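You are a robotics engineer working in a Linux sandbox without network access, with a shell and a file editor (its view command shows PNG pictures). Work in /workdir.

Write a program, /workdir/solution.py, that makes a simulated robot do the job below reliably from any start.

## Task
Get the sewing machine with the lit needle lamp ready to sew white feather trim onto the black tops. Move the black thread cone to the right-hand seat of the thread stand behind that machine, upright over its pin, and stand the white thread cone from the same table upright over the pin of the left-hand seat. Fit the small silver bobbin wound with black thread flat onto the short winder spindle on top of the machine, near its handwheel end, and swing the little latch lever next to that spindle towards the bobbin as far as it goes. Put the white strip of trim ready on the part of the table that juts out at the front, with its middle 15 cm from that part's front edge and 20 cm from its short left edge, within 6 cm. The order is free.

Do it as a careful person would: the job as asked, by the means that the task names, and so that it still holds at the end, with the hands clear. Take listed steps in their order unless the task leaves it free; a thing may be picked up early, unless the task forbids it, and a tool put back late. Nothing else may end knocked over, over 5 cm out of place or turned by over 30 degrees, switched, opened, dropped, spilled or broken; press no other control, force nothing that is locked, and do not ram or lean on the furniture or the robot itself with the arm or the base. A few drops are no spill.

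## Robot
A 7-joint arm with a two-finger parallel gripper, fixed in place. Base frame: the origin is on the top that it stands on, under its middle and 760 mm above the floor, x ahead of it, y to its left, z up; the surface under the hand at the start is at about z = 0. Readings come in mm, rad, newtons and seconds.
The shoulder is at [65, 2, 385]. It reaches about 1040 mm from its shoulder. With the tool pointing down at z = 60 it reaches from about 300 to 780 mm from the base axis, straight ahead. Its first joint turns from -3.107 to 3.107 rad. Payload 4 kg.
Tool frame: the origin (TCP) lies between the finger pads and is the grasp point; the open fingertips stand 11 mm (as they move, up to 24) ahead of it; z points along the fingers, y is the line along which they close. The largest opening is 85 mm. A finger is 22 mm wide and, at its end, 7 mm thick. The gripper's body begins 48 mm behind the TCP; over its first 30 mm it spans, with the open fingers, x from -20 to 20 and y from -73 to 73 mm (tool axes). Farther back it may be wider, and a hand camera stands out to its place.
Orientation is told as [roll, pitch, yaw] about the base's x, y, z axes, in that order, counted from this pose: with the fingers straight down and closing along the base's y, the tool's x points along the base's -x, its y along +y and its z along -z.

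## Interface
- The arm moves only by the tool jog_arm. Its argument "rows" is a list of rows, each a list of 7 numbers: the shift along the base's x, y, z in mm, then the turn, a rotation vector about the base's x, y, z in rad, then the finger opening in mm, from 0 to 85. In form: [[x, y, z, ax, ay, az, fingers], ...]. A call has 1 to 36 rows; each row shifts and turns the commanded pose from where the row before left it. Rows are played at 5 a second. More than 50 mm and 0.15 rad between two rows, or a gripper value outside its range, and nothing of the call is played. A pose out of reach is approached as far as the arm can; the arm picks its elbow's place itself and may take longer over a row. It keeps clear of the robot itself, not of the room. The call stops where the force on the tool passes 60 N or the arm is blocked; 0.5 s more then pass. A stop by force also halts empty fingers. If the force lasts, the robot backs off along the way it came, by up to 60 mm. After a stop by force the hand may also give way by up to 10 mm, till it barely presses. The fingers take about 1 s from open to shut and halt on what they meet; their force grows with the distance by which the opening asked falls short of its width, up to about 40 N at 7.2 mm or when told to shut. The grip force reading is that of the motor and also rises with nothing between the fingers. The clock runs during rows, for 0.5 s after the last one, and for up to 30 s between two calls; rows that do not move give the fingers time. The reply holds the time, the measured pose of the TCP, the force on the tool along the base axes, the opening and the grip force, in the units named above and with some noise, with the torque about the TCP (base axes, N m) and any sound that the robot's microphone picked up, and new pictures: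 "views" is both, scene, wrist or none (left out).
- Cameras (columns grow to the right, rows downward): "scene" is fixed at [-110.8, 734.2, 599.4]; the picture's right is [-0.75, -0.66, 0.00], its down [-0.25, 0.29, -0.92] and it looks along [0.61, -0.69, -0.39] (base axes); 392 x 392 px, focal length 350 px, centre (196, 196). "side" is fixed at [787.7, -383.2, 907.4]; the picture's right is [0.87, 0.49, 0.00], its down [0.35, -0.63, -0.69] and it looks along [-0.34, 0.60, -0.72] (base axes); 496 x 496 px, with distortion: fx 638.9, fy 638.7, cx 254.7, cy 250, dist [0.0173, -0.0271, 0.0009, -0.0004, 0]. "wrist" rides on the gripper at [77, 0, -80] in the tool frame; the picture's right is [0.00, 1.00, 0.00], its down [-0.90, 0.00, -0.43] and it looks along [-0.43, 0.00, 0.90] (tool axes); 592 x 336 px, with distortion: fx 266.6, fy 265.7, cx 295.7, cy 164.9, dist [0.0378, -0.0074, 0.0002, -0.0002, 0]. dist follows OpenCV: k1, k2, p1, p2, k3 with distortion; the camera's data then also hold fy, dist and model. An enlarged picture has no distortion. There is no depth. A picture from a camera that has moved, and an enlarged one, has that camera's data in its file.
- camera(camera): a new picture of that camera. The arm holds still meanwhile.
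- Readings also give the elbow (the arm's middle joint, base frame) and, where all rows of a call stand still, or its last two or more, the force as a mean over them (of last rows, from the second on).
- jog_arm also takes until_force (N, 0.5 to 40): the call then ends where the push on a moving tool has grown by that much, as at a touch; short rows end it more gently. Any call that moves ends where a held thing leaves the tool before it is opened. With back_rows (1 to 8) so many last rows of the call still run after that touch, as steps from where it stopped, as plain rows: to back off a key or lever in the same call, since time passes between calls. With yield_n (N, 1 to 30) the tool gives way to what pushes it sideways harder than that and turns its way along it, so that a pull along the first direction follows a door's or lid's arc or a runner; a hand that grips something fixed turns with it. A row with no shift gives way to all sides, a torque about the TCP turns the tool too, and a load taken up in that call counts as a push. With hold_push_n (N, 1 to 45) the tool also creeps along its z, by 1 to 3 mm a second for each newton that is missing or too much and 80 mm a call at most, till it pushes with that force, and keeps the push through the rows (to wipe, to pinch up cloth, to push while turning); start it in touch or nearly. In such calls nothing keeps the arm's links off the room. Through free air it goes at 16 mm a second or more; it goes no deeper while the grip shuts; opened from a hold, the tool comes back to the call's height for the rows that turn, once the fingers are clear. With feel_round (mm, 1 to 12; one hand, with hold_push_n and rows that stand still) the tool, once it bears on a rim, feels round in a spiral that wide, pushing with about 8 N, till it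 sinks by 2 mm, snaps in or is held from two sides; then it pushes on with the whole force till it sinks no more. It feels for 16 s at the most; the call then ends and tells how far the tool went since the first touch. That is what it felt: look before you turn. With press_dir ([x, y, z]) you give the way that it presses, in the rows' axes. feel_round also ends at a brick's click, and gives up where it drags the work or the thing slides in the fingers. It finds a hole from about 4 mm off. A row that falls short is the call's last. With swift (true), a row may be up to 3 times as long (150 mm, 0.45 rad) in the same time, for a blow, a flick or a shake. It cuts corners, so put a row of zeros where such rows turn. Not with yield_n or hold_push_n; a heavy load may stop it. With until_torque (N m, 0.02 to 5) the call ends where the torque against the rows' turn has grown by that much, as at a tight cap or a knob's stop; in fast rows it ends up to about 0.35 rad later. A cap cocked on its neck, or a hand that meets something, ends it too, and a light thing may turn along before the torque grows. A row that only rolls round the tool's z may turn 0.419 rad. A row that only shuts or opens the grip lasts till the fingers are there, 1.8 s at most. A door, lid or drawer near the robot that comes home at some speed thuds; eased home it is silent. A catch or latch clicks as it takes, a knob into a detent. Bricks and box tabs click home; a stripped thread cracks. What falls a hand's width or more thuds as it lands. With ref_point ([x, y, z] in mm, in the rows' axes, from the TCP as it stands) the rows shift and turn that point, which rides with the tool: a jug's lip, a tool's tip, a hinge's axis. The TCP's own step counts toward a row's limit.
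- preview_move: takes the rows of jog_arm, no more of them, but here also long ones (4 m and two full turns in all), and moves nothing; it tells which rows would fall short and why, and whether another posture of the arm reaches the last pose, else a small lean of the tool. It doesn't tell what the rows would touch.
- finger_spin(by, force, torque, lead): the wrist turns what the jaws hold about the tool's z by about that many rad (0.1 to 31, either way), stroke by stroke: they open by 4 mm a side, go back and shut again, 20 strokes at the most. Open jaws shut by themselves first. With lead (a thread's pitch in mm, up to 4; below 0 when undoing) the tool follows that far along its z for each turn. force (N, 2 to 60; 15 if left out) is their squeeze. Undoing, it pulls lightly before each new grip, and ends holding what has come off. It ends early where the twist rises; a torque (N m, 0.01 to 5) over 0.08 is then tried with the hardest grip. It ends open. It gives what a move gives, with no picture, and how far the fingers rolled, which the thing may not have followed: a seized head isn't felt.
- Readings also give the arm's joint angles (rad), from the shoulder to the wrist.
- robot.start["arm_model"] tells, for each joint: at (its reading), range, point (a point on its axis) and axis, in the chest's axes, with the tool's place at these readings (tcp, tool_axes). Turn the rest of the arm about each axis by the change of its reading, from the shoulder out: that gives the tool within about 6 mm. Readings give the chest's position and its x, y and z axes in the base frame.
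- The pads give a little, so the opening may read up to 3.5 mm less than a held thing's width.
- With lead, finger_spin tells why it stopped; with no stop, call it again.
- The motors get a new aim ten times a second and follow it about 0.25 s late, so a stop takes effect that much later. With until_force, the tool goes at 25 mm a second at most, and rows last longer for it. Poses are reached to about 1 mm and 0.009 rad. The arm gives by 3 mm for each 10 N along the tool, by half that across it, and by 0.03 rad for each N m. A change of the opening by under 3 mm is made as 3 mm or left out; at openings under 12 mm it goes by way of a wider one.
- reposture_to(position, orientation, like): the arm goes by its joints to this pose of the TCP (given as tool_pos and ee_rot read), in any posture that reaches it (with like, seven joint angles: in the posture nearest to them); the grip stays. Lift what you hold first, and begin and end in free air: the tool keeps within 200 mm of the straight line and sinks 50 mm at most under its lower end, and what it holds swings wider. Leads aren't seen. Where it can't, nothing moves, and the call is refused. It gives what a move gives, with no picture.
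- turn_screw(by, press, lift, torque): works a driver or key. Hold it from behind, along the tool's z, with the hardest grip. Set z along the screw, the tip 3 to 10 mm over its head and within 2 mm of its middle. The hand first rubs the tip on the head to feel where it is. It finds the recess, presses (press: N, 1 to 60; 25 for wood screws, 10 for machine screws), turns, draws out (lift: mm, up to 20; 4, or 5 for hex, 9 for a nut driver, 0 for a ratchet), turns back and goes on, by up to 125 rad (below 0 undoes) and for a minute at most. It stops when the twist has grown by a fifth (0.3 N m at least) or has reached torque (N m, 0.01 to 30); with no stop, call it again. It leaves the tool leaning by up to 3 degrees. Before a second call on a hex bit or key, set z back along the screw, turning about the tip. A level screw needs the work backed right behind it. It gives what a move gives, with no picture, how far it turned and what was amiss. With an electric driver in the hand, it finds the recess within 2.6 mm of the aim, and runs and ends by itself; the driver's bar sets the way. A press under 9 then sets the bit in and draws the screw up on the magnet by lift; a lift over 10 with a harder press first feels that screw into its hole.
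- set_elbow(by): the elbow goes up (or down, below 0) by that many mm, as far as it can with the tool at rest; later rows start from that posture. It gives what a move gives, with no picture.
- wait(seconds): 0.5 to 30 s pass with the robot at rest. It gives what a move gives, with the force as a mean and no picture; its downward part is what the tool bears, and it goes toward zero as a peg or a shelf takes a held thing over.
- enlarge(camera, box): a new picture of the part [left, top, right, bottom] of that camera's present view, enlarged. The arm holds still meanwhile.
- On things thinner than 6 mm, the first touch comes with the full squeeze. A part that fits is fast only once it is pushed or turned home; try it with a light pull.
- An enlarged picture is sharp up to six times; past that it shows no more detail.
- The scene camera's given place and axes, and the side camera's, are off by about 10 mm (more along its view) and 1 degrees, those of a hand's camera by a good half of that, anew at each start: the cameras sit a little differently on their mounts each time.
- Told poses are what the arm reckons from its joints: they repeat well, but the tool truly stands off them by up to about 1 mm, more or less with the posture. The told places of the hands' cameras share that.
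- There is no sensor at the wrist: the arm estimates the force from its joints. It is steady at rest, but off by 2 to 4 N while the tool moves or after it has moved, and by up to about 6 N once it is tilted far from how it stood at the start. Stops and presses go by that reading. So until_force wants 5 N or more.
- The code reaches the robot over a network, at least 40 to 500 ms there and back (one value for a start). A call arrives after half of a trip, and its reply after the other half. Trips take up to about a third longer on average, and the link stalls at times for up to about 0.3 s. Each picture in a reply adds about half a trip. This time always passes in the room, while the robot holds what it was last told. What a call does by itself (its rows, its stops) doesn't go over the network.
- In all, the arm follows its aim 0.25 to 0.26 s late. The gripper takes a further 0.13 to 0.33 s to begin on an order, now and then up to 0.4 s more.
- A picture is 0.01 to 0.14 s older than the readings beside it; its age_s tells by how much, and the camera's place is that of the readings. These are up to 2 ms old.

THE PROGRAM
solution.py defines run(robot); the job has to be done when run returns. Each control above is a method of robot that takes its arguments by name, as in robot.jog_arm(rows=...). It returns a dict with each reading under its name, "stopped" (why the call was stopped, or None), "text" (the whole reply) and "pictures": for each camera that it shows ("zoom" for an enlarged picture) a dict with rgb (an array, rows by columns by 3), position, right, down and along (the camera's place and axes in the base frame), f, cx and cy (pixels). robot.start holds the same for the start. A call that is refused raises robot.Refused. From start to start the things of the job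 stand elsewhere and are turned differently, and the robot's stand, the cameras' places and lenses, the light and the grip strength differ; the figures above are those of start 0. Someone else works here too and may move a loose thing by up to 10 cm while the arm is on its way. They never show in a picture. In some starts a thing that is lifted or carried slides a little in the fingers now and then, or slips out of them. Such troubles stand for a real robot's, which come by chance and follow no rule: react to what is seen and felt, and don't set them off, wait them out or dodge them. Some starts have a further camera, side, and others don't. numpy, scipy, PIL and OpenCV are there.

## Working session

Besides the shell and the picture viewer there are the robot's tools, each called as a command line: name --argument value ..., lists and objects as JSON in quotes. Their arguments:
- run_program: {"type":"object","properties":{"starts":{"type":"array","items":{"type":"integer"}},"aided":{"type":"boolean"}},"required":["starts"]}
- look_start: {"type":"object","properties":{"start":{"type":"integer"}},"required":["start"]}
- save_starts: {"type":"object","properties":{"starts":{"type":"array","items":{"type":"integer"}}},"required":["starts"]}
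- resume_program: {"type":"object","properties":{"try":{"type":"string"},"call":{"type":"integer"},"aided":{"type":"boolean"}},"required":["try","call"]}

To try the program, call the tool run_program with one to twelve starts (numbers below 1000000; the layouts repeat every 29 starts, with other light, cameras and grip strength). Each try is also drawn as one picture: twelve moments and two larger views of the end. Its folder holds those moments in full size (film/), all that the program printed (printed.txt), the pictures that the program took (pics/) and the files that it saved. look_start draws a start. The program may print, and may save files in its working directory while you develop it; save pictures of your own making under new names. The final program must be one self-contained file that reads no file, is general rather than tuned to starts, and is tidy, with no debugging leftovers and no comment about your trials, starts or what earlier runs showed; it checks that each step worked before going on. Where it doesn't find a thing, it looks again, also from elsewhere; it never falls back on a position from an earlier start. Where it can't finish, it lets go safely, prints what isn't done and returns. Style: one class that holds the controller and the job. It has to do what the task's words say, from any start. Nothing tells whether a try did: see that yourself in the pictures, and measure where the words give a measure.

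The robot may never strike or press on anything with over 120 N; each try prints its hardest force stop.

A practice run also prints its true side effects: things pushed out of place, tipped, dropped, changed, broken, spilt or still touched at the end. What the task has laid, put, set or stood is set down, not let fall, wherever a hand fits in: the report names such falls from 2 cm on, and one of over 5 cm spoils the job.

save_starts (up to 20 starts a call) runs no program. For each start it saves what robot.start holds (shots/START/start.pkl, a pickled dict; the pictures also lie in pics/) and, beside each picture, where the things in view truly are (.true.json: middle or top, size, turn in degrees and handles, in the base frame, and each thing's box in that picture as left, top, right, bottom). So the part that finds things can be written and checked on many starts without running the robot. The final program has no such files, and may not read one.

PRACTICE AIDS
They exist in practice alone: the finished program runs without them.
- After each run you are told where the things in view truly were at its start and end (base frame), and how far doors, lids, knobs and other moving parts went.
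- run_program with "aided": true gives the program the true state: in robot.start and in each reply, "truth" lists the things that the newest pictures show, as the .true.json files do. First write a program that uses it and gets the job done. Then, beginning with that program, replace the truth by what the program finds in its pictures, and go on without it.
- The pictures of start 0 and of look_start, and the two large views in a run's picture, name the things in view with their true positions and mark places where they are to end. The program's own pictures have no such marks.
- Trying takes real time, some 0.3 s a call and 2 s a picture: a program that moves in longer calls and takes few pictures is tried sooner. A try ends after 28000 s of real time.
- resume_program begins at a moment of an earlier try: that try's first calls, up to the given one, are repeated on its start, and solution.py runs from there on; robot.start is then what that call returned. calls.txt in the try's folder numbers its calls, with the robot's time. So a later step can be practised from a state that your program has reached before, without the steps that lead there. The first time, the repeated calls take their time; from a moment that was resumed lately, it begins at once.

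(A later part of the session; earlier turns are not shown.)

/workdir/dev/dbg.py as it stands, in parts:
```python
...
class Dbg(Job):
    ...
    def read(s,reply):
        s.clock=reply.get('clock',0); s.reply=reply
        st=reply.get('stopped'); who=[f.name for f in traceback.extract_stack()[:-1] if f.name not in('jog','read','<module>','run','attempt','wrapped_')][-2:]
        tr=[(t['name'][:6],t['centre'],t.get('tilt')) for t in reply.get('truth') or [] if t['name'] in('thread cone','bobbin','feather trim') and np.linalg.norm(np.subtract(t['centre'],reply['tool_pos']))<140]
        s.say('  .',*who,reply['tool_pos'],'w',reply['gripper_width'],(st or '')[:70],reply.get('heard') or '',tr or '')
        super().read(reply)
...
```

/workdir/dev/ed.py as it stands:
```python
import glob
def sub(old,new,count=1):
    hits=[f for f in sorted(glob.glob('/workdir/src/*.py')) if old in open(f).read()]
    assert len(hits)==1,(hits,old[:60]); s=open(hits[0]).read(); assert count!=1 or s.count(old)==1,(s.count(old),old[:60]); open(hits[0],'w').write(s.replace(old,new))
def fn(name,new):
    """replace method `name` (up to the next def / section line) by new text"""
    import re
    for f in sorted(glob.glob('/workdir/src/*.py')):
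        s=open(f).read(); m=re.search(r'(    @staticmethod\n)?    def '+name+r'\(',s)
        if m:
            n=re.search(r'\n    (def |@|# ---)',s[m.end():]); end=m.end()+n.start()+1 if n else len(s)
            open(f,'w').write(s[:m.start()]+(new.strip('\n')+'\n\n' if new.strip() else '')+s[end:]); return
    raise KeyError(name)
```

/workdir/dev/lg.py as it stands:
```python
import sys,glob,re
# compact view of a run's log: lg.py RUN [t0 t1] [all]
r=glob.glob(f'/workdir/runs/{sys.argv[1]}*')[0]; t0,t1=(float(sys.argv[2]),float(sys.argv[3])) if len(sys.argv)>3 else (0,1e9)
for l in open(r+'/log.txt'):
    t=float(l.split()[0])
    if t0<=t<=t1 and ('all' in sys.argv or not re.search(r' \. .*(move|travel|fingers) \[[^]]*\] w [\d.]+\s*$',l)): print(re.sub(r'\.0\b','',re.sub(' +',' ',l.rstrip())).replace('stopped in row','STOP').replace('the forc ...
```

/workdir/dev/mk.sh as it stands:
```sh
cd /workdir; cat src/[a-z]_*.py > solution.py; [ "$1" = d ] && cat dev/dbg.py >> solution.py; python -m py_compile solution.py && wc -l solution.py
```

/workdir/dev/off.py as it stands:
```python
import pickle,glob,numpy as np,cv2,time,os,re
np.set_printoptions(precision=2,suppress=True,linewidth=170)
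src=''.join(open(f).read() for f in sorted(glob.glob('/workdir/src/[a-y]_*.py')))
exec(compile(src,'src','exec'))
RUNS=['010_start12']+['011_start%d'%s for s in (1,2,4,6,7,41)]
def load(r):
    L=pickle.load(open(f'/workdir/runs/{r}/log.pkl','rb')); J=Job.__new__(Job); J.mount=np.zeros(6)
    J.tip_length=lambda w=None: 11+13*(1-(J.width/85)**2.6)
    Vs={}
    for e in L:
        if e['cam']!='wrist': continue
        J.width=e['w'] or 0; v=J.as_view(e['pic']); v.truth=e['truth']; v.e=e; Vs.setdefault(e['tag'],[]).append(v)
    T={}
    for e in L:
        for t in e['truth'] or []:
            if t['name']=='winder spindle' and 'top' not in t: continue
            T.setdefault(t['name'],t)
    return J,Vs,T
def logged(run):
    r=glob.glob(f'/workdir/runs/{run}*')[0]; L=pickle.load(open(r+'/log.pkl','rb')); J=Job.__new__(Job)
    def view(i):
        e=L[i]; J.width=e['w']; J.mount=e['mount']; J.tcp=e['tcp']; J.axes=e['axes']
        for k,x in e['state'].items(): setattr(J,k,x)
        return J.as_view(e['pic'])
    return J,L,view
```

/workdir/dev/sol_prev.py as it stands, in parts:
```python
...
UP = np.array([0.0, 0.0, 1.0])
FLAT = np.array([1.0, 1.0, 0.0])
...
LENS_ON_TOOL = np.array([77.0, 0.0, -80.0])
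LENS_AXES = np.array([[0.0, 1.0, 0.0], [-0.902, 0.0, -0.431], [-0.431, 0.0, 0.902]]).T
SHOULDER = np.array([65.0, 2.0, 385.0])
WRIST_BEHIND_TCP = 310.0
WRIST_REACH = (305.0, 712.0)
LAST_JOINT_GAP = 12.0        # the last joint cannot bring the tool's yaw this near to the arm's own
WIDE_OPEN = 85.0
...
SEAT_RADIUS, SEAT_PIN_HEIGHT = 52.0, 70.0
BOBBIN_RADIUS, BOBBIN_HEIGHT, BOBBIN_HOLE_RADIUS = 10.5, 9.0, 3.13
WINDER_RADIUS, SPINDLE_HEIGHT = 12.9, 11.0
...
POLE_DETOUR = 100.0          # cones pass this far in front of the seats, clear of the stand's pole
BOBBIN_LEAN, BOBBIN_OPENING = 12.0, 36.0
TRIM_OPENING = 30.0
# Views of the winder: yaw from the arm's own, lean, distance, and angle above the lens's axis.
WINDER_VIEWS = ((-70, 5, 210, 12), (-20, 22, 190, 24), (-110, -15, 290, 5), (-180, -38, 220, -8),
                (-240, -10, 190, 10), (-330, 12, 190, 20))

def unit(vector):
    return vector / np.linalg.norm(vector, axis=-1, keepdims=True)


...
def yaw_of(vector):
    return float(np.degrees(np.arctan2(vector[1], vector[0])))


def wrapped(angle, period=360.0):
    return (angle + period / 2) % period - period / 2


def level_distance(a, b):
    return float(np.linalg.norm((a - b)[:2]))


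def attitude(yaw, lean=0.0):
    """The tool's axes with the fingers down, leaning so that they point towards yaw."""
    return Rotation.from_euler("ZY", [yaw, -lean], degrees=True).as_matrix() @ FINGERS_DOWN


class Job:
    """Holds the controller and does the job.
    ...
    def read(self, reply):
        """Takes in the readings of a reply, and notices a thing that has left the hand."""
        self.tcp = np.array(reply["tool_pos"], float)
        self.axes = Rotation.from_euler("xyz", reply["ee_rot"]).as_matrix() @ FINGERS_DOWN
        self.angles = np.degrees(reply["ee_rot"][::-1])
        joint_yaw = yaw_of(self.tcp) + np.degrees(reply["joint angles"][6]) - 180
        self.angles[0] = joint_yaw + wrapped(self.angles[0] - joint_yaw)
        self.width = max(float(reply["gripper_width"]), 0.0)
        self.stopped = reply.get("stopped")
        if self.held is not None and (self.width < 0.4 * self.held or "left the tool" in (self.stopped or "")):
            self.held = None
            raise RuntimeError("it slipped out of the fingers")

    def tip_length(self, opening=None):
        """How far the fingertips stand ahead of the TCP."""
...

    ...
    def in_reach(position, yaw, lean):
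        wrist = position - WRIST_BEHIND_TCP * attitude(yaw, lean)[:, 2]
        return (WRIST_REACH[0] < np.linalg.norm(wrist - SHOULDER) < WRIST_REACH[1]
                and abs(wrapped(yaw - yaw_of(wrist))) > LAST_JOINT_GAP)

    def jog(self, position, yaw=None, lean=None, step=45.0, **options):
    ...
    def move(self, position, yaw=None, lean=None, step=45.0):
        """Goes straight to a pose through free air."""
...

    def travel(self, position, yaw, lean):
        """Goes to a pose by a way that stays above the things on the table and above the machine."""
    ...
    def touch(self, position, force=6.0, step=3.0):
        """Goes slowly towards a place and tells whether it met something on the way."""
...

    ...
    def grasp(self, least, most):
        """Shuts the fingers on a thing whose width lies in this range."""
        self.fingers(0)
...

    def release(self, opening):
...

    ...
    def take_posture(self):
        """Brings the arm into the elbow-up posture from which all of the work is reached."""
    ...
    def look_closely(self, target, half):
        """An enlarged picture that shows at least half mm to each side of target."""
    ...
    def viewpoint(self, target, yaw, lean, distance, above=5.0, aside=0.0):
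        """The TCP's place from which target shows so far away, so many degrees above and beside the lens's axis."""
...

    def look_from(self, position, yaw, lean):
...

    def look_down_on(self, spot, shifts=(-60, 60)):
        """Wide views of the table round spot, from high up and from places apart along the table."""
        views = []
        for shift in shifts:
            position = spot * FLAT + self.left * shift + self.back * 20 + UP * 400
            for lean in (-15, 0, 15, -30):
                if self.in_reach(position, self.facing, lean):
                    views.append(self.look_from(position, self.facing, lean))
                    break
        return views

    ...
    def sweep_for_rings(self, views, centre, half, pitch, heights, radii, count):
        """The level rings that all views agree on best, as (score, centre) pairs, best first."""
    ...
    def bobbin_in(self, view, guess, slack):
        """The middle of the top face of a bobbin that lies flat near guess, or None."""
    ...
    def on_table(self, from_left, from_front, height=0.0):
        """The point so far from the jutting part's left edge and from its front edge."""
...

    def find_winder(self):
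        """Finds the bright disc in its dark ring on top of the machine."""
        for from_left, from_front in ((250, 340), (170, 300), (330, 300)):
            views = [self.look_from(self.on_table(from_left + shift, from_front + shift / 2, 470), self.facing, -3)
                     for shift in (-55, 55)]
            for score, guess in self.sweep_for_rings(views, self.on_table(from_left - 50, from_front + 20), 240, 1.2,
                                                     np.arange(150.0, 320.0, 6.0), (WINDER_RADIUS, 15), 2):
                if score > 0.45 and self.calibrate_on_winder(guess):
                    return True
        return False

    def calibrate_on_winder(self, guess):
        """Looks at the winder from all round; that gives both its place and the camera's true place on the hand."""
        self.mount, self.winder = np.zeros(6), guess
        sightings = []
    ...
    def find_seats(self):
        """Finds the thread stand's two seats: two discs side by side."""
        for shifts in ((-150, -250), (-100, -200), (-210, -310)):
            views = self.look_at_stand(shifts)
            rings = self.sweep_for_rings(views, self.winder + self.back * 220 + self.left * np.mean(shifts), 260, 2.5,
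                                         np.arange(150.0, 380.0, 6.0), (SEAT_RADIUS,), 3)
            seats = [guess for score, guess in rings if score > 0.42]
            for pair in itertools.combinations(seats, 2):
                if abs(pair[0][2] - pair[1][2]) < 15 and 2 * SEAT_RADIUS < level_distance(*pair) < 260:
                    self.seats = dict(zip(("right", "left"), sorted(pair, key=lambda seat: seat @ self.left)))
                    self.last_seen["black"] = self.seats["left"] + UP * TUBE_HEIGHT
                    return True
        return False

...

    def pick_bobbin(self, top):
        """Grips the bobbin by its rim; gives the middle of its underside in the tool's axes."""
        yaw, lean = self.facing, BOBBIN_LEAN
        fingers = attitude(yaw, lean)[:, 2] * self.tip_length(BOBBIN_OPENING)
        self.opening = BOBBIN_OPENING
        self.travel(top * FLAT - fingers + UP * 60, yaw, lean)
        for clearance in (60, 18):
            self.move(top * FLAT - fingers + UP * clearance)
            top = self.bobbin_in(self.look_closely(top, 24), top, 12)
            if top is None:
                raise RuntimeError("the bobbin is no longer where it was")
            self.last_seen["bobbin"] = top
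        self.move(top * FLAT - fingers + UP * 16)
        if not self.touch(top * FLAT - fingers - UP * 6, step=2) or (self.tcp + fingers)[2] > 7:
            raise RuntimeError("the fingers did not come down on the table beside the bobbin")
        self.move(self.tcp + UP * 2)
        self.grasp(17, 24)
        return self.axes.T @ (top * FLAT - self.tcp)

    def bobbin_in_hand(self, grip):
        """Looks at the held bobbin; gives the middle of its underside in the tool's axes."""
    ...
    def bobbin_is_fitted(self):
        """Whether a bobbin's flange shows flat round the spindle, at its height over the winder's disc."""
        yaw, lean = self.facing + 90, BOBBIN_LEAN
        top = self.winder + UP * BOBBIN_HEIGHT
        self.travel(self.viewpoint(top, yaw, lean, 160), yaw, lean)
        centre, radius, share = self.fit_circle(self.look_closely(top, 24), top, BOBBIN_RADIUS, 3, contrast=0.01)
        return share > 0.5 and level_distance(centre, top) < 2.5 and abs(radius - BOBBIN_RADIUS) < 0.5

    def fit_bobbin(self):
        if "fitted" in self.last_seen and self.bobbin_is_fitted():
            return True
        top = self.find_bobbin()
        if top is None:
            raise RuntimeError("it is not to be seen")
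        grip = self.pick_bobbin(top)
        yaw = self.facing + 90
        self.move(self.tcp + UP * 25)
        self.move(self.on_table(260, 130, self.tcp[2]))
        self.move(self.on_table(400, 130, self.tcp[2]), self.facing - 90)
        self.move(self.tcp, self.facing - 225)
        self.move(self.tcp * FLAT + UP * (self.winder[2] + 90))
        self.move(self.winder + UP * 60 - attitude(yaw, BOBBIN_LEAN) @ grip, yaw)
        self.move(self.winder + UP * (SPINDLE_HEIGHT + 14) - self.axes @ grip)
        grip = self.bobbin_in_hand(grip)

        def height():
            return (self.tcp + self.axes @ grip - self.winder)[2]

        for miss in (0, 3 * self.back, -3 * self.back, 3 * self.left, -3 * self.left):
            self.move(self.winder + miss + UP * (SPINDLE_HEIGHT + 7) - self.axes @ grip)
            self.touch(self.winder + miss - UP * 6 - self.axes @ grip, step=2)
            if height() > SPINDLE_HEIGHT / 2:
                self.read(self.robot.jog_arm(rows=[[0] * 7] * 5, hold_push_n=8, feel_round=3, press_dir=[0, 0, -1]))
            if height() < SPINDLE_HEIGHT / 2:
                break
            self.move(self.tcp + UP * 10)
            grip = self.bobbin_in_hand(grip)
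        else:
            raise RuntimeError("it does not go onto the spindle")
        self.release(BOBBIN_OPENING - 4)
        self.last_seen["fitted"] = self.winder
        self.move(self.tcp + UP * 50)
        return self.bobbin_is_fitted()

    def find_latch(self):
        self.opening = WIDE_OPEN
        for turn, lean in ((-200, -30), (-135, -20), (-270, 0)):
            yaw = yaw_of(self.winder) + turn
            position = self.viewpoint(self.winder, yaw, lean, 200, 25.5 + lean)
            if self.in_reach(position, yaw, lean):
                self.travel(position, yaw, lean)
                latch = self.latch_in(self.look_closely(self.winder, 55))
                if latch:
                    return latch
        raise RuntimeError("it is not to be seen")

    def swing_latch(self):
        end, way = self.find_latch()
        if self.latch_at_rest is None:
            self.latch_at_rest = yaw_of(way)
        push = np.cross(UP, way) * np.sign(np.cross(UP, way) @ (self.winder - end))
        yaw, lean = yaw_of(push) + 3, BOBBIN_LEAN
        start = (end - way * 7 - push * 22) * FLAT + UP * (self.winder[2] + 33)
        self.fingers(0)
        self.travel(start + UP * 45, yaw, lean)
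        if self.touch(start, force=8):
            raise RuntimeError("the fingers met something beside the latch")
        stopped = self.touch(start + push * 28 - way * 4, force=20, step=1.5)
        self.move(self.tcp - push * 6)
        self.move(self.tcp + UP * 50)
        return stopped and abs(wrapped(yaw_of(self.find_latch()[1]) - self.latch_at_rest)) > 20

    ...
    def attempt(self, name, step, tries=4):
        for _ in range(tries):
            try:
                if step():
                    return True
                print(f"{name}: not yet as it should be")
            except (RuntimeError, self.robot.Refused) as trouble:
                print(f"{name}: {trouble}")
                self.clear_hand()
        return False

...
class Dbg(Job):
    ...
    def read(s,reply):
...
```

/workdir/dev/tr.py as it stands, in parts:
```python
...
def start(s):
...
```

```bash
cd /workdir/dev; cat > kin.py <<'E'
import pickle,numpy as np
from scipy.spatial.transform import Rotation as Ro
from scipy.optimize import least_squares
m=pickle.load(open('/workdir/shots/0/start.pkl','rb'))['arm_model']
AT=np.array(m['at']); PT=np.array(m['point'])+[0,0,384.8]; AX=np.array(m['axis']); AX/=np.linalg.norm(AX,axis=1)[:,None]
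T0=np.array(m['tcp'])+[0,0,384.8]; R0=np.array(m['tool_axes']).T; RG=np.array(m['range'])
def fk(q):
    R=np.eye(3); t=np.zeros(3)
    for a,p,d in zip(AX,PT,q-AT):
        r=Ro.from_rotvec(a*d).as_matrix(); t=t+R@(p-r@p); R=R@r
    return R@T0+t,R@R0
def ik(p,R,q0=None):
    az=np.arctan2(p[1],p[0]-60)
    if q0 is None:
        yaw=np.arctan2(-R[1,0],-R[0,0]); q0=np.array([az,0.3,0,1.3,0,1.4,(yaw-az)%(2*np.pi)-np.pi])
    def f(x):
        q=np.insert(x,2,0); t,r=fk(q); return np.r_[(t-p)/300,Ro.from_matrix(r@R.T).as_rotvec()]
    s=least_squares(f,np.delete(q0,2)); return np.insert(s.x,2,0),np.linalg.norm(s.fun)
E
cat > t7.py <<'E'
from off import *; from kin import *
J=Job.__new__(Job)
def bend(p,yaw,lean):
    along=attitude(yaw,lean)[:,2]; w=p-310*along-SHOULDER; d=np.linalg.norm(w)
    e=np.arcsin(w[2]/d)-np.arccos(np.clip((314**2+d*d-421**2)/(2*314*d),-1,1))
    f=np.append(unit(w[:2])*np.cos(e),np.sin(e)); return d,np.degrees(np.arccos(f@along))
for sh in (-50,0,50):
    W=np.array([647,272,226.])+sh*np.array([.707,.707,0])
    for turn,lean,dist,above in WINDER_VIEWS+((-200,-30,200,-4.5),(-180,-10,190,15.5)):
        yaw=yaw_of(W)+turn; p=J.viewpoint(W,yaw,lean,dist,above); q,e=ik(p,attitude(yaw,lean)); print(sh,turn,lean,p,q,round(e,3),np.array(bend(p,yaw,lean)))
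E
python t7.py
```

```text
-50 -70 5 [622.79 223.9  352.05] [0.42 0.74 0.   0.94 0.08 1.44 1.86] 0.0 [652.99  81.55]
-50 -20 22 [637.15 237.16 354.8 ] [0.47 0.55 0.   1.35 0.21 0.9  2.59] 0.0 [573.02  51.27]
-50 -110 -15 [612.17 210.97 417.35] [ 0.23  0.65  0.    0.93 -0.26  1.51  1.37] 0.0 [654.08  85.64]
-50 -180 -38 [585.04 226.36 334.82] [ 0.42  0.34  0.    1.93  0.16  0.21 -0.2 ] 0.0 [422.9   11.71]
-50 -240 -10 [577.69 264.   322.9 ] [ 0.56  0.66  0.    1.19  0.17  1.23 -1.29] 0.0 [606.83  70.08]
-50 -330 12 [633.42 263.68 344.87] [ 0.38  0.69  0.    1.09 -0.11  1.19 -2.6 ] 0.0 [626.67  67.39]
-50 -200 -30 [585.11 236.12 318.15] [ 0.56  0.44  0.    1.74  0.5   0.56 -0.91] 0.0 [476.8   31.91]
-50 -180 -10 [554.01 214.35 323.78] [ 0.41  0.49  0.    1.5   0.01  0.98 -0.05] 0.0 [537.9   55.58]
0 -70 5 [658.5  259.58 352.05] [0.45 0.9  0.   0.62 0.08 1.59 1.87] 0.0 [695.59  89.96]
0 -20 22 [672.47 273.25 354.8 ] [0.49 0.66 0.   1.15 0.19 0.99 2.62] 0.0 [615.02  56.09]
0 -110 -15 [648.26 246.35 417.35] [ 0.27  0.8   0.    0.64 -0.26  1.64  1.32] 0.0 [694.14  92.71]
0 -180 -38 [620.7  260.94 334.82] [ 0.45  0.43  0.    1.78  0.12  0.27 -0.15] 0.0 [464.88  14.94]
0 -240 -10 [612.27 298.36 322.9 ] [ 0.57  0.79  0.    0.96  0.17  1.34 -1.26] 0.0 [649.41  76.06]
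0 -330 12 [667.98 299.65 344.87] [ 0.41  0.82  0.    0.83 -0.11  1.31 -2.61] 0.0 [669.33  74.21]
0 -200 -30 [620.49 270.7  318.15] [ 0.57  0.53  0.    1.58  0.45  0.62 -0.84] 0.0 [519.01  35.01]
0 -180 -10 [590.02 248.05 323.78] [ 0.44  0.59  0.    1.32  0.01  1.06 -0.04] 0.0 [579.9   59.93]
50 -70 5 [694.16 295.22 352.05] [0.47 1.19 0.   0.   0.09 1.91 1.9 ] 0.021 [739.11 110.37]
50 -20 22 [707.78 309.24 354.8 ] [0.51 0.79 0.   0.9  0.18 1.1  2.65] 0.0 [658.07  62.38]
50 -110 -15 [684.25 281.74 417.35] [ 0.31  1.11  0.    0.   -0.28  1.95  1.22] 0.012 [735.42 112.46]
50 -180 -38 [656.34 295.63 334.82] [ 0.47  0.52  0.    1.62  0.09  0.34 -0.12] 0.0 [508.1   18.82]
50 -240 -10 [646.96 332.83 322.9 ] [ 0.59  0.94  0.    0.65  0.16  1.49 -1.22] 0.0 [692.91  84.43]
50 -330 12 [702.63 335.52 344.87] [ 0.44  1.01  0.    0.44 -0.1   1.51 -2.63] 0.0 [712.93  84.82]
50 -200 -30 [655.88 305.38 318.15] [ 0.58  0.63  0.    1.4   0.4   0.69 -0.76] 0.0 [562.33  38.93]
50 -180 -10 [626.   281.97 323.78] [ 0.46  0.71  0.    1.11  0.01  1.15 -0.04] 0.0 [622.99  65.36]
```

```bash
cd /workdir/dev; cat > t8.py <<'E'
from off import *
import sys
J=Job.__new__(Job); rng=np.random.default_rng(int(sys.argv[1]))
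def bend(p,yaw,lean):
    along=attitude(yaw,lean)[:,2]; w=p-310*along-SHOULDER; d=np.linalg.norm(w)
    e=np.arcsin(w[2]/d)-np.arccos(np.clip((314**2+d*d-421**2)/(2*314*d),-1,1))
    f=np.append(unit(w[:2])*np.cos(e),np.sin(e)); return d,np.degrees(np.arccos(f@along))
W0=np.array([647,272,226.])
def skew(v): return np.array([[0,-v[2],v[1]],[v[2],0,-v[0]],[-v[1],v[0],0]])
def ok(v):
    turn,lean,dist,above=v
    for sh in (-60,60):
        W=W0+sh*np.array([.707,.707,0]); yaw=yaw_of(W)+turn; p=J.viewpoint(W,yaw,lean,dist,above); d,b=bend(p,yaw,lean)
        if not(330<d<702 and b>42 and p[2]>W[2]+75): return False
    return abs(25.5+lean+above*0-above*-1)<50
def info(v):
    turn,lean,dist,above=v; C=attitude(yaw_of(W0)+turn,lean)@LENS_AXES; s=unit(np.array([0,-np.tan(np.radians(above)),1.]))
    # point in the camera frame: X = C^T (W - o) - t + [X]x w
    A=np.c_[-np.eye(3),skew(s*dist),C.T]; P=np.eye(3)-np.outer(s,s)
    return A.T@(P/0.45**2+np.outer(s,s)/(0.025*dist)**2)@A
def cost(vs,show=False):
    S=np.linalg.inv(np.diag(np.r_[1/np.array([4,4,7,.009,.009,.009])**2,0,0,0])+sum(info(v) for v in vs))
    C=attitude(45,6)@LENS_AXES; X=(np.array([2,0,15.])-LENS_ON_TOOL)@LENS_AXES
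    G=np.c_[C,-C@skew(X),-np.eye(3)]; a=np.diag(G@S@G.T)
    C=attitude(-45,20)@LENS_AXES; G=np.c_[C,-C@skew(np.array([0,0,280.])),np.zeros((3,3))]; b=np.diag(G@S@G.T)
    if show: print('rel',np.sqrt(a),'far',np.sqrt(b),'winder',np.sqrt(np.diag(S))[6:])
    return a[0]+a[1]+0.2*a[2]+0.3*S[8,8]+0.05*b.sum()
def rnd():
    while 1:
        v=(rng.integers(-33,-2)*10,rng.integers(-30,31),rng.integers(15,30)*10,rng.integers(-14,23))
        if ok(v): return v
cost(WINDER_VIEWS,True)
vs=[rnd() for _ in range(6)]; c=cost(vs)
for it in range(6000):
    k=rng.integers(6); n=list(vs)
    if rng.random()<.3: n[k]=rnd()
    else:
        v=np.array(vs[k])+rng.integers(-1,2,4)*[10,2,10,2]
        if not(-330<=v[0]<=-30 and 150<=v[2]<=300 and -14<=v[3]<=22 and ok(v)): continue
        n[k]=tuple(v)
    d=cost(n)
    if d<c: vs,c=n,d
print([tuple(int(x) for x in v) for v in sorted(vs,reverse=True)],c); cost(vs,True)
E
for s in 1 2 3; do python t8.py $s & done; wait
```

```text
rel [0.85 0.72 1.97] far [0.72 0.63 1.01] winder [0.33 0.27 1.5 ]
[(-40, 14, 160, 10), (-110, -62, 200, -13), (-130, -17, 300, 22), (-250, -22, 190, 22), (-290, 29, 300, -14), (-330, 12, 160, 12)] 0.5340406227673966
rel [0.42 0.41 0.67] far [0.4  0.41 0.65] winder [0.21 0.26 0.47]
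rel [0.85 0.72 1.97] far [0.72 0.63 1.01] winder [0.33 0.27 1.5 ]
[(-70, 30, 300, -13), (-110, -23, 190, 21), (-210, -53, 300, 21), (-240, -3, 160, 22), (-250, -59, 200, -13), (-330, 12, 160, 11)] 0.5633527082370325
rel [0.43 0.44 0.66] far [0.44 0.43 0.64] winder [0.25 0.23 0.42]
rel [0.85 0.72 1.97] far [0.72 0.63 1.01] winder [0.33 0.27 1.5 ]
[(-70, 15, 230, -14), (-110, -37, 190, 1), (-130, -11, 300, 22), (-210, -54, 300, -13), (-250, -18, 180, 21), (-320, 13, 160, 11)] 0.6254083316708718
rel [0.45 0.44 0.68] far [0.45 0.45 0.61] winder [0.25 0.22 0.55]
```

```bash
cd /workdir/dev; python - <<'E'
s=open('t8.py').read()
s=s.replace("if not(-330<=v[0]<=-30","if not(-30<=v[1]<=28 and -330<=v[0]<=-30")
s=s.replace("    if d<c: vs,c=n,d","    if d<c and path(n): vs,c=n,d")
s=s.replace("cost(WINDER_VIEWS,True)\nvs=[rnd() for _ in range(6)]; c=cost(vs)","""def path(vs):
    vs=sorted(vs,reverse=True)
    for sh in (-60,60):
        W=W0+sh*np.array([.707,.707,0]); P=[np.r_[J.viewpoint(W,yaw_of(W)+v[0],*v[1:]),yaw_of(W)+v[0],v[1]] for v in vs]
        for a,b in zip(P,P[1:]):
            for t in np.linspace(0,1,7)[1:-1]:
                x=a+(b-a)*t; d,e=bend(x[:3],*x[3:])
                if d>712 or e<38: return False
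    return True
while 1:
    vs=[rnd() for _ in range(6)]
    if path(vs): break
c=cost(vs)""")
open('t8.py','w').write(s)
E
for s in 1 2 3 4; do python t8.py $s & done; wait
```

```text
[(-30, 12, 160, 12), (-70, 27, 300, -14), (-110, -29, 190, -5), (-140, -29, 300, 22), (-230, 0, 160, 21), (-250, -30, 190, -14)] 0.6491072604548992
rel [0.45 0.46 0.61] far [0.46 0.45 0.71] winder [0.25 0.22 0.61]
[(-110, -30, 190, -14), (-120, -2, 160, 21), (-160, -18, 300, -3), (-240, -30, 190, -14), (-250, -23, 190, 22), (-320, 24, 190, -2)] 0.7433868213388805
rel [0.48 0.48 0.66] far [0.51 0.51 0.68] winder [0.22 0.21 0.69]
[(-110, -30, 190, -14), (-120, -2, 160, 21), (-160, -25, 300, 5), (-230, -29, 190, -14), (-240, -11, 170, 22), (-310, 28, 210, -5)] 0.7944372138062377
rel [0.49 0.51 0.66] far [0.49 0.49 0.68] winder [0.22 0.24 0.72]
[(-60, 8, 210, -13), (-110, -23, 190, 22), (-190, -13, 300, 7), (-230, -30, 190, -14), (-240, -3, 160, 22), (-310, 21, 170, 3)] 0.7400850573612647
rel [0.46 0.46 0.64] far [0.52 0.52 0.85] winder [0.23 0.23 0.75]
```

```bash
cd /workdir/dev; sed -i 's/return abs(25.5+lean+above\*0-above\*-1)<50/return abs(25.5+lean-above)<42/' t8.py; for s in 1 2 3 4 5 6; do python t8.py $s & done; wait
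```

```text
[(-110, -30, 190, 4), (-150, -6, 300, 22), (-190, -22, 300, -13), (-230, -30, 210, 21), (-320, 27, 150, 11), (-330, 25, 150, 21)] 0.6418162867012538
rel [0.41 0.42 0.79] far [0.44 0.49 0.82] winder [0.29 0.29 0.63]
[(-30, 27, 150, 21), (-30, 5, 200, -11), (-120, -29, 290, 21), (-170, -23, 300, -14), (-180, -5, 300, 21), (-250, -29, 200, 20)] 0.7228938891438231
rel [0.46 0.45 0.65] far [0.49 0.43 0.79] winder [0.31 0.28 0.75]
[(-40, 25, 230, 9), (-110, -29, 200, 20), (-150, -25, 300, -14), (-190, 5, 150, 22), (-210, -30, 300, 22), (-250, -29, 190, -13)] 0.7872546710407503
rel [0.52 0.52 0.65] far [0.44 0.42 0.67] winder [0.24 0.21 0.62]
[(-110, -10, 170, 21), (-150, -30, 280, -13), (-160, -6, 300, 21), (-240, -29, 200, 19), (-320, 28, 180, 12), (-320, 23, 160, 7)] 0.7143704314485196
rel [0.44 0.45 0.8 ] far [0.48 0.49 0.86] winder [0.26 0.27 0.66]
[(-30, 27, 150, 22), (-50, 3, 300, -13), (-110, -29, 210, 22), (-210, -8, 300, 22), (-230, 0, 160, 22), (-250, -30, 190, -13)] 0.6288751216100783
rel [0.44 0.42 0.67] far [0.39 0.38 0.67] winder [0.23 0.2  0.66]
[(-30, 26, 150, 22), (-50, 1, 300, -14), (-110, -30, 210, 22), (-200, -6, 300, 22), (-230, 0, 160, 21), (-250, -29, 190, -14)] 0.6230646203573651
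rel [0.43 0.42 0.66] far [0.39 0.39 0.66] winder [0.23 0.21 0.67]
```

```bash
cd /workdir/dev; cat > e10.py <<'E'
from ed import *
sub('''SHOULDER = np.array([65.0, 2.0, 385.0])
WRIST_BEHIND_TCP = 310.0
WRIST_REACH = (305.0, 712.0)
''','''SHOULDER = np.array([62.0, 0.0, 385.0])
WRIST_BEHIND_TCP = 310.0
WRIST_REACH = (305.0, 715.0)
''')
sub('''WINDER_VIEWS = ((-70, 5, 210, 12), (-20, 22, 190, 24), (-110, -15, 290, 5), (-180, -38, 220, -8),
                (-240, -10, 190, 10), (-330, 12, 190, 20))''','''WINDER_VIEWS = ((-69, 12, 160, 8), (-30, 26, 160, 20), (-50, 3, 280, -12), (-110, -29, 210, 21),
                (-205, -8, 290, 21), (-230, 0, 160, 21), (-250, -29, 190, -12))''')
sub("BOBBIN_LEAN, BOBBIN_OPENING = 12.0, 36.0","BOBBIN_LEAN, BOBBIN_OPENING, BOBBIN_GRIP_HEIGHT = 8.0, 36.0, 4.4      # the fingertips' height over its underside")
sub('''        joint_yaw = yaw_of(self.tcp) + np.degrees(reply["joint angles"][6]) - 180
''','''        self.joints = np.array(reply["joint angles"], float)
        joint_yaw = yaw_of(self.tcp) + np.degrees(self.joints[6]) - 180
''')
sub('''        wrist = position - WRIST_BEHIND_TCP * attitude(yaw, lean)[:, 2]
        return (WRIST_REACH[0] < np.linalg.norm(wrist - SHOULDER) < WRIST_REACH[1]
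                and abs(wrapped(yaw - yaw_of(wrist))) > LAST_JOINT_GAP)
''','''        wrist = position - WRIST_BEHIND_TCP * attitude(yaw, lean)[:, 2] - SHOULDER
        return (WRIST_REACH[0] < np.linalg.norm(wrist) < WRIST_REACH[1]
                and abs(wrapped(yaw - yaw_of(wrist))) > LAST_JOINT_GAP)
''')
fn('look_down_on','''
    def look_from_each(self, positions, leans):
        """Views from these places, facing the table's back, each with the first of the leans that is in reach."""
        views = []
        for position in positions:
            lean = next((lean for lean in leans if self.in_reach(position, self.facing, lean)), None)
            if lean is not None:
                views.append(self.look_from(position, self.facing, lean))
        return views

    def look_down_on(self, spot, shifts=(-60, 60)):
        """Wide views of the table round spot, from high up and from places apart along the table."""
        return self.look_from_each([spot * FLAT + self.left * shift + self.back * 20 + UP * 400 for shift in shifts],
                                   (-15, 0, 15, -30))
''')
fn('find_winder','''
    def find_winder(self):
        """Finds the bright disc in its dark ring on top of the machine."""
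        for from_left, from_front in ((290, 340), (230, 300), (350, 300)):
            views = self.look_from_each([self.on_table(from_left + shift, from_front + shift / 2, 450)
                                         for shift in (-55, 55)], (-3, 10, 20))
            if len(views) < 2:
                continue
            for score, guess in self.sweep_for_rings(views, self.on_table(from_left - 90, from_front + 20), 240, 1.2,
                                                     np.arange(150.0, 320.0, 6.0), (WINDER_RADIUS, 15), 2):
                if score > 0.45 and self.calibrate_on_winder(guess):
                    return True
        return False
''')
sub("if abs(pair[0][2] - pair[1][2]) < 15 and 2 * SEAT_RADIUS < level_distance(*pair) < 260:",
    """apart = np.abs(np.array([UP, self.back, self.left]) @ (pair[0] - pair[1]))
                if apart[0] < 15 and apart[1] < 70 and 2 * SEAT_RADIUS < apart[2] < 260:""")
fn('pick_bobbin','''
    def pick_bobbin(self, top):
        """Grips the bobbin by its rim; gives the middle of its underside in the tool's axes."""
        yaw, lean = self.facing, BOBBIN_LEAN
        fingers = attitude(yaw, lean)[:, 2] * self.tip_length(2 * BOBBIN_RADIUS)
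        self.opening = BOBBIN_OPENING
        self.travel(top * FLAT - fingers + UP * 60, yaw, lean)
        for clearance in (60, 18):
            self.move(top * FLAT - fingers + UP * clearance)
            top = self.bobbin_in(self.look_closely(top, 24), top, 12)
            if top is None:
                raise RuntimeError("the bobbin is no longer where it was")
            self.last_seen["bobbin"] = top
        self.move(top * FLAT - fingers + UP * 16)
        for _ in range(2):
            if self.touch(top * FLAT - fingers + UP * BOBBIN_GRIP_HEIGHT, force=8):
                raise RuntimeError("the fingers met something on the way down")
        self.grasp(17, 24)
        return self.axes.T @ (top * FLAT - self.tcp)
''')
sub('''        yaw, lean = self.facing + 90, BOBBIN_LEAN
        top = self.winder + UP * BOBBIN_HEIGHT
''','''        yaw, lean = self.facing, BOBBIN_LEAN + 4
        top = self.winder + UP * BOBBIN_HEIGHT
''')
sub('''        yaw = self.facing + 90
        self.move(self.tcp + UP * 25)
        self.move(self.on_table(260, 130, self.tcp[2]))
        self.move(self.on_table(400, 130, self.tcp[2]), self.facing - 90)
        self.move(self.tcp, self.facing - 225)
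        self.move(self.tcp * FLAT + UP * (self.winder[2] + 90))
        self.move(self.winder + UP * 60 - attitude(yaw, BOBBIN_LEAN) @ grip, yaw)
        self.move(self.winder + UP * (SPINDLE_HEIGHT + 14) - self.axes @ grip)
''','''        self.move(self.tcp + UP * 25, step=10)
        grip = self.bobbin_in_hand(grip)
        self.move(self.winder * FLAT - self.back * 190 - self.left * 60 + UP * self.tcp[2], step=25)
        self.move(self.tcp * FLAT + UP * (self.winder[2] + 70), step=25)
        self.move(self.winder + UP * (SPINDLE_HEIGHT + 20) - self.axes @ grip, step=25)
''')
sub("self.release(BOBBIN_OPENING - 4)","self.release(2 * BOBBIN_RADIUS + 7)")
sub('''        for turn, lean in ((-200, -30), (-135, -20), (-270, 0)):
            yaw = yaw_of(self.winder) + turn
            position = self.viewpoint(self.winder, yaw, lean, 200, 25.5 + lean)''','''        for turn, lean in ((-200, -11), (-135, -14), (-250, -14)):
            yaw = yaw_of(self.winder) + turn
            position = self.viewpoint(self.winder, yaw, lean, 200, 25.5 + lean)''')
sub("UP * (self.winder[2] + 33)","UP * (self.winder[2] + 28)")
sub("- self.latch_at_rest)) > 20","- self.latch_at_rest)) > 16")
sub('''        for _ in range(tries):
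            try:
                if step():''','''        for _ in range(tries):
            try:
                if abs(self.joints[2]) > 0.9 or abs(self.joints[4]) > 1.6:
                    self.take_posture()
                if step():''')
E
python e10.py; python - <<'E'
s=open('/workdir/dev/dbg.py').read()
s=s.replace("reply.get('heard') or '',tr or '')","reply.get('heard') or '',tr or '','q',' '.join('%.1f'%x for x in reply['joint angles']))")
open('/workdir/dev/dbg.py','w').write(s)
s=open('/workdir/dev/lg.py').read()
s=s.replace(r"w [\d.]+\s*$',l)",r"w [\d.]+\s*q',l)")
open('/workdir/dev/lg.py','w').write(s)
E
sh mk.sh d
```

```text
941 solution.py
```

run_program --starts '[41,6,2]' --aided true

```text
start 41: the program ran to its end; ended at 321 s after 172 calls; force stops 0; side effects: none; picture: runs/021_start41/film.png
truly, at the start (base frame, mm): thread cone middle [689.0, -3.0, 318.0], turned -135.0 degrees; thread stand second seat top [548.0, -102.0, 260.0], turned -135.0 degrees; thread cone middle [242.0, 315.0, 58.0], turned -76.0 degrees; thread stand first seat top [689.0, -3.0, 260.0], turned -135.0 degrees; bobbin middle [356.0, 363.0, 5.0], turned 18.0 degrees; winder spindle top [612.0, 237.0, 226.0], turned -135.0 degrees; bobbin winder latch middle [593.0, 212.0, 233.0], turned to 0.0 degrees (shut 0.0, open 26.0); feather trim middle [177.0, 106.0, 1.0], its own corners [[78.0, 186.0, 1.0], [261.0, 11.0, 2.0], [279.0, 35.0, 1.0], [101.0, 206.0, 1.0]], 100% lying open; sewing table front strip top [99.0, 85.0, 0.0], turned -135.0 degrees; handwheel middle [511.0, 137.0, 150.0], turned to 0.0 degrees (shut 0.0, open 360.0)
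truly, at the end (base frame, mm): thread cone middle [548.0, -103.0, 318.0], turned -135.0 degrees; thread stand second seat top [548.0, -102.0, 260.0], turned -135.0 degrees; thread cone middle [692.0, -7.0, 318.0], turned -76.0 degrees; thread stand first seat top [689.0, -3.0, 260.0], turned -135.0 degrees; bobbin middle [612.0, 238.0, 231.0], turned 22.0 degrees; winder spindle top [612.0, 237.0, 226.0], turned -135.0 degrees; bobbin winder latch middle [600.0, 215.0, 233.0], turned to 26.0 degrees (shut 0.0, open 26.0); feather trim middle [389.0, 359.0, 1.0], its own corners [[303.0, 268.0, 1.0], [484.0, 440.0, 1.0], [460.0, 458.0, 1.0], [287.0, 293.0, 1.0]], 100% lying open; sewing table front strip top [99.0, 85.0, 0.0], turned -135.0 degrees; sew button middle [570.0, 285.0, 176.0], slid to -0.0 (shut 0.0, open 3.0); needle lamp button middle [550.0, 265.0, 176.0], slid to -0.0 (shut 0.0, open 3.0); winder spindle middle [612.0, 237.0, 225.0], turned to -40.8 degrees (shut 0.0, open 360.0); power switch middle [525.0, 242.0, 176.0], turned to 14.0 degrees (shut -14.0, open 14.0); pre-tension knob middle [725.0, 426.0, 188.0], turned to 90.0 degrees (shut 0.0, open 180.0); stitch length dial middle [546.0, 260.0, 98.0], turned to 0.0 degrees (shut -90.0, open 90.0); handwheel middle [511.0, 137.0, 150.0], turned to 0.0 degrees (shut 0.0, open 360.0)
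truly, parts that move: bobbin winder latch turns from 0 (shut) to 26 (open) degrees: 0 at the start, 0 to 26 on the way, 26 at the end; handwheel turns from 0 (shut) to 360 (open) degrees: 0 at the start, 0 to 0 on the way, 0 at the end; winder spindle turns from 0 (shut) to 360 (open) degrees: 0 at the start, -40.8 to 0 on the way, -40.8 at the end; power switch turns from -14 (shut) to 14 (open) degrees: 14 at the start, 14 to 14 on the way, 14 at the end; needle lamp button slides from 0 (shut) to 3 (open) mm: -0 at the start, -0 to -0 on the way, -0 at the end; sew button slides from 0 (shut) to 3 (open) mm: -0 at the start, -0 to -0 on the way, -0 at the end; stitch length dial turns from -90 (shut) to 90 (open) degrees: 0 at the start, 0 to 0 on the way, 0 at the end; reverse lever turns from 0 (shut) to 24 (open) degrees: -0 at the start, -0 to -0 on the way, -0 at the end
the bobbin: the bobbin is no longer where it was
the latch: not yet as it should be
The machine is ready.
 320.2 mount [2.2 4.2 2.2] [ 0.3  0.4 -0.3] winder [611.1 235.1 226.9] seats {'right': [545.8, -103.7, 261.0], 'left': [688.7, -5.8, 259.5]} cpu 6

start 6: the program ran to its end; ended at 335 s after 193 calls; force stops 0; side effects: none; picture: runs/021_start6/film.png
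truly, at the start (base frame, mm): thread cone middle [760.0, 67.0, 318.0], turned -135.0 degrees; thread stand second seat top [619.0, -32.0, 260.0], turned -135.0 degrees; thread cone middle [334.0, 360.0, 58.0], turned 165.0 degrees; thread stand first seat top [760.0, 67.0, 260.0], turned -135.0 degrees; bobbin middle [391.0, 453.0, 5.0], turned -109.0 degrees; winder spindle top [682.0, 308.0, 226.0], turned -135.0 degrees; bobbin winder latch middle [664.0, 283.0, 233.0], turned to 0.0 degrees (shut 0.0, open 26.0); feather trim middle [247.0, 177.0, 1.0], its own corners [[149.0, 257.0, 1.0], [332.0, 82.0, 2.0], [350.0, 106.0, 1.0], [172.0, 276.0, 1.0]], 100% lying open; sewing table front strip top [170.0, 156.0, 0.0], turned -135.0 degrees
truly, at the end (base frame, mm): thread cone middle [620.0, -34.0, 318.0], turned -136.0 degrees; thread stand second seat top [619.0, -32.0, 260.0], turned -135.0 degrees; thread cone middle [761.0, 66.0, 318.0], turned 168.0 degrees; thread stand first seat top [760.0, 67.0, 260.0], turned -135.0 degrees; bobbin middle [683.0, 308.0, 231.0], turned 68.0 degrees; winder spindle top [682.0, 308.0, 226.0], turned -135.0 degrees; bobbin winder latch middle [670.0, 286.0, 233.0], turned to 26.0 degrees (shut 0.0, open 26.0); feather trim middle [491.0, 464.0, 1.0], its own corners [[415.0, 364.0, 1.0], [583.0, 551.0, 1.0], [558.0, 569.0, 1.0], [395.0, 386.0, 1.0]], 100% lying open; sewing table front strip top [170.0, 156.0, 0.0], turned -135.0 degrees; power switch middle [596.0, 312.0, 176.0], turned to 14.0 degrees (shut -14.0, open 14.0); needle lamp button middle [621.0, 335.0, 176.0], slid to -0.0 (shut 0.0, open 3.0); sew button middle [641.0, 356.0, 176.0], slid to -0.0 (shut 0.0, open 3.0); winder spindle middle [682.0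, 308.0, 225.0], turned to 2.4 degrees (shut 0.0, open 360.0); handwheel middle [582.0, 207.0, 150.0], turned to 0.0 degrees (shut 0.0, open 360.0); stitch length dial middle [617.0, 331.0, 98.0], turned to 0.0 degrees (shut -90.0, open 90.0); reverse lever middle [588.0, 332.0, 56.0], turned to -0.0 degrees (shut 0.0, open 24.0)
truly, parts that move: bobbin winder latch turns from 0 (shut) to 26 (open) degrees: 0 at the start, 0 to 26 on the way, 26 at the end; power switch turns from -14 (shut) to 14 (open) degrees: 14 at the start, 14 to 14 on the way, 14 at the end; handwheel turns from 0 (shut) to 360 (open) degrees: 0 at the start, 0 to 0 on the way, 0 at the end; winder spindle turns from 0 (shut) to 360 (open) degrees: 0 at the start, 0 to 2.4 on the way, 2.4 at the end; needle lamp button slides from 0 (shut) to 3 (open) mm: -0 at the start, -0 to -0 on the way, -0 at the end; sew button slides from 0 (shut) to 3 (open) mm: -0 at the start, -0 to -0 on the way, -0 at the end; stitch length dial turns from -90 (shut) to 90 (open) degrees: 0 at the start, 0 to 0 on the way, 0 at the end; pre-tension knob turns from 0 (shut) to 180 (open) degrees: 90 at the start, 90 to 90 on the way, 90 at the end
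finding the thread stand: not yet as it should be
the white cone: it slipped out of the fingers
the bobbin: it slipped out of the fingers
The machine is ready.
 334.4 mount [ 2.4  0.  13.3] [-0.1 -0.1  0.1] winder [682.3 307.8 227.4] seats {'right': [618.4, -31.5, 260.7], 'left': [760.5, 67.6, 261.0]} cpu 7

start 2: the program ran to its end; ended at 264 s after 162 calls; force stops 0; side effects: none; picture: runs/021_start2/film.png
truly, at the start (base frame, mm): thread cone middle [725.0, 32.0, 318.0], turned -135.0 degrees; thread stand second seat top [583.0, -67.0, 260.0], turned -135.0 degrees; thread cone middle [335.0, 345.0, 58.0], turned -144.0 degrees; thread stand first seat top [725.0, 32.0, 260.0], turned -135.0 degrees; bobbin middle [469.0, 345.0, 5.0], turned 52.0 degrees; winder spindle top [647.0, 272.0, 226.0], turned -135.0 degrees; bobbin winder latch middle [629.0, 248.0, 233.0], turned to 0.0 degrees (shut 0.0, open 26.0); feather trim middle [212.0, 141.0, 1.0], its own corners [[114.0, 222.0, 1.0], [296.0, 46.0, 2.0], [315.0, 70.0, 1.0], [137.0, 241.0, 1.0]], 100% lying open; sewing table front strip top [134.0, 120.0, 0.0], turned -135.0 degrees; power switch middle [561.0, 277.0, 176.0], turned to 14.0 degrees (shut -14.0, open 14.0); winder spindle middle [647.0, 272.0, 225.0], turned to 0.0 degrees (shut 0.0, open 360.0); handwheel middle [547.0, 172.0, 150.0], turned to 0.0 degrees (shut 0.0, open 360.0); needle lamp button middle [585.0, 300.0, 176.0], slid to -0.0 (shut 0.0, open 3.0); sew button middle [606.0, 321.0, 176.0], slid to -0.0 (shut 0.0, open 3.0); stitch length dial middle [582.0, 295.0, 98.0], turned to 0.0 degrees (shut -90.0, open 90.0)
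truly, at the end (base frame, mm): thread cone middle [584.0, -69.0, 318.0], turned -135.0 degrees; thread stand second seat top [583.0, -67.0, 260.0], turned -135.0 degrees; thread cone middle [726.0, 28.0, 318.0], turned -144.0 degrees; thread stand first seat top [725.0, 32.0, 260.0], turned -135.0 degrees; bobbin middle [647.0, 272.0, 231.0], turned 69.0 degrees; winder spindle top [647.0, 272.0, 226.0], turned -135.0 degrees; bobbin winder latch middle [635.0, 251.0, 233.0], turned to 26.0 degrees (shut 0.0, open 26.0); feather trim middle [449.0, 418.0, 1.0], its own corners [[374.0, 325.0, 1.0], [528.0, 507.0, 1.0], [502.0, 521.0, 1.0], [356.0, 349.0, 1.0]], 100% lying open; sewing table front strip top [134.0, 120.0, 0.0], turned -135.0 degrees; sew button middle [606.0, 321.0, 176.0], slid to -0.0 (shut 0.0, open 3.0); needle lamp button middle [585.0, 300.0, 176.0], slid to -0.0 (shut 0.0, open 3.0); winder spindle middle [647.0, 272.0, 225.0], turned to 1.0 degrees (shut 0.0, open 360.0); power switch middle [561.0, 277.0, 176.0], turned to 14.0 degrees (shut -14.0, open 14.0); pre-tension knob middle [760.0, 462.0, 188.0], turned to 90.0 degrees (shut 0.0, open 180.0); stitch length dial middle [582.0, 295.0, 98.0], turned to 0.0 degrees (shut -90.0, open 90.0); handwheel middle [547.0, 172.0, 150.0], turned to 0.0 degrees (shut 0.0, open 360.0)
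truly, parts that move: bobbin winder latch turns from 0 (shut) to 26 (open) degrees: 0 at the start, 0 to 26 on the way, 26 at the end; power switch turns from -14 (shut) to 14 (open) degrees: 14 at the start, 14 to 14 on the way, 14 at the end; winder spindle turns from 0 (shut) to 360 (open) degrees: 0 at the start, 0 to 1 on the way, 1 at the end; handwheel turns from 0 (shut) to 360 (open) degrees: 0 at the start, 0 to 0 on the way, 0 at the end; needle lamp button slides from 0 (shut) to 3 (open) mm: -0 at the start, -0 to -0 on the way, -0 at the end; sew button slides from 0 (shut) to 3 (open) mm: -0 at the start, -0 to -0 on the way, -0 at the end; stitch length dial turns from -90 (shut) to 90 (open) degrees: 0 at the start, 0 to 0 on the way, 0 at the end; pre-tension knob turns from 0 (shut) to 180 (open) degrees: 90 at the start, 90 to 90 on the way, 90 at the end
the white cone: it slipped out of the fingers
The machine is ready.
 263.6 mount [-2.4  1.   8. ] [ 0.4 -0.1 -0. ] winder [647.3 270.9 227.4] seats {'right': [583.2, -68.9, 260.5], 'left': [725.4, 29.7, 259.7]} cpu 5
```

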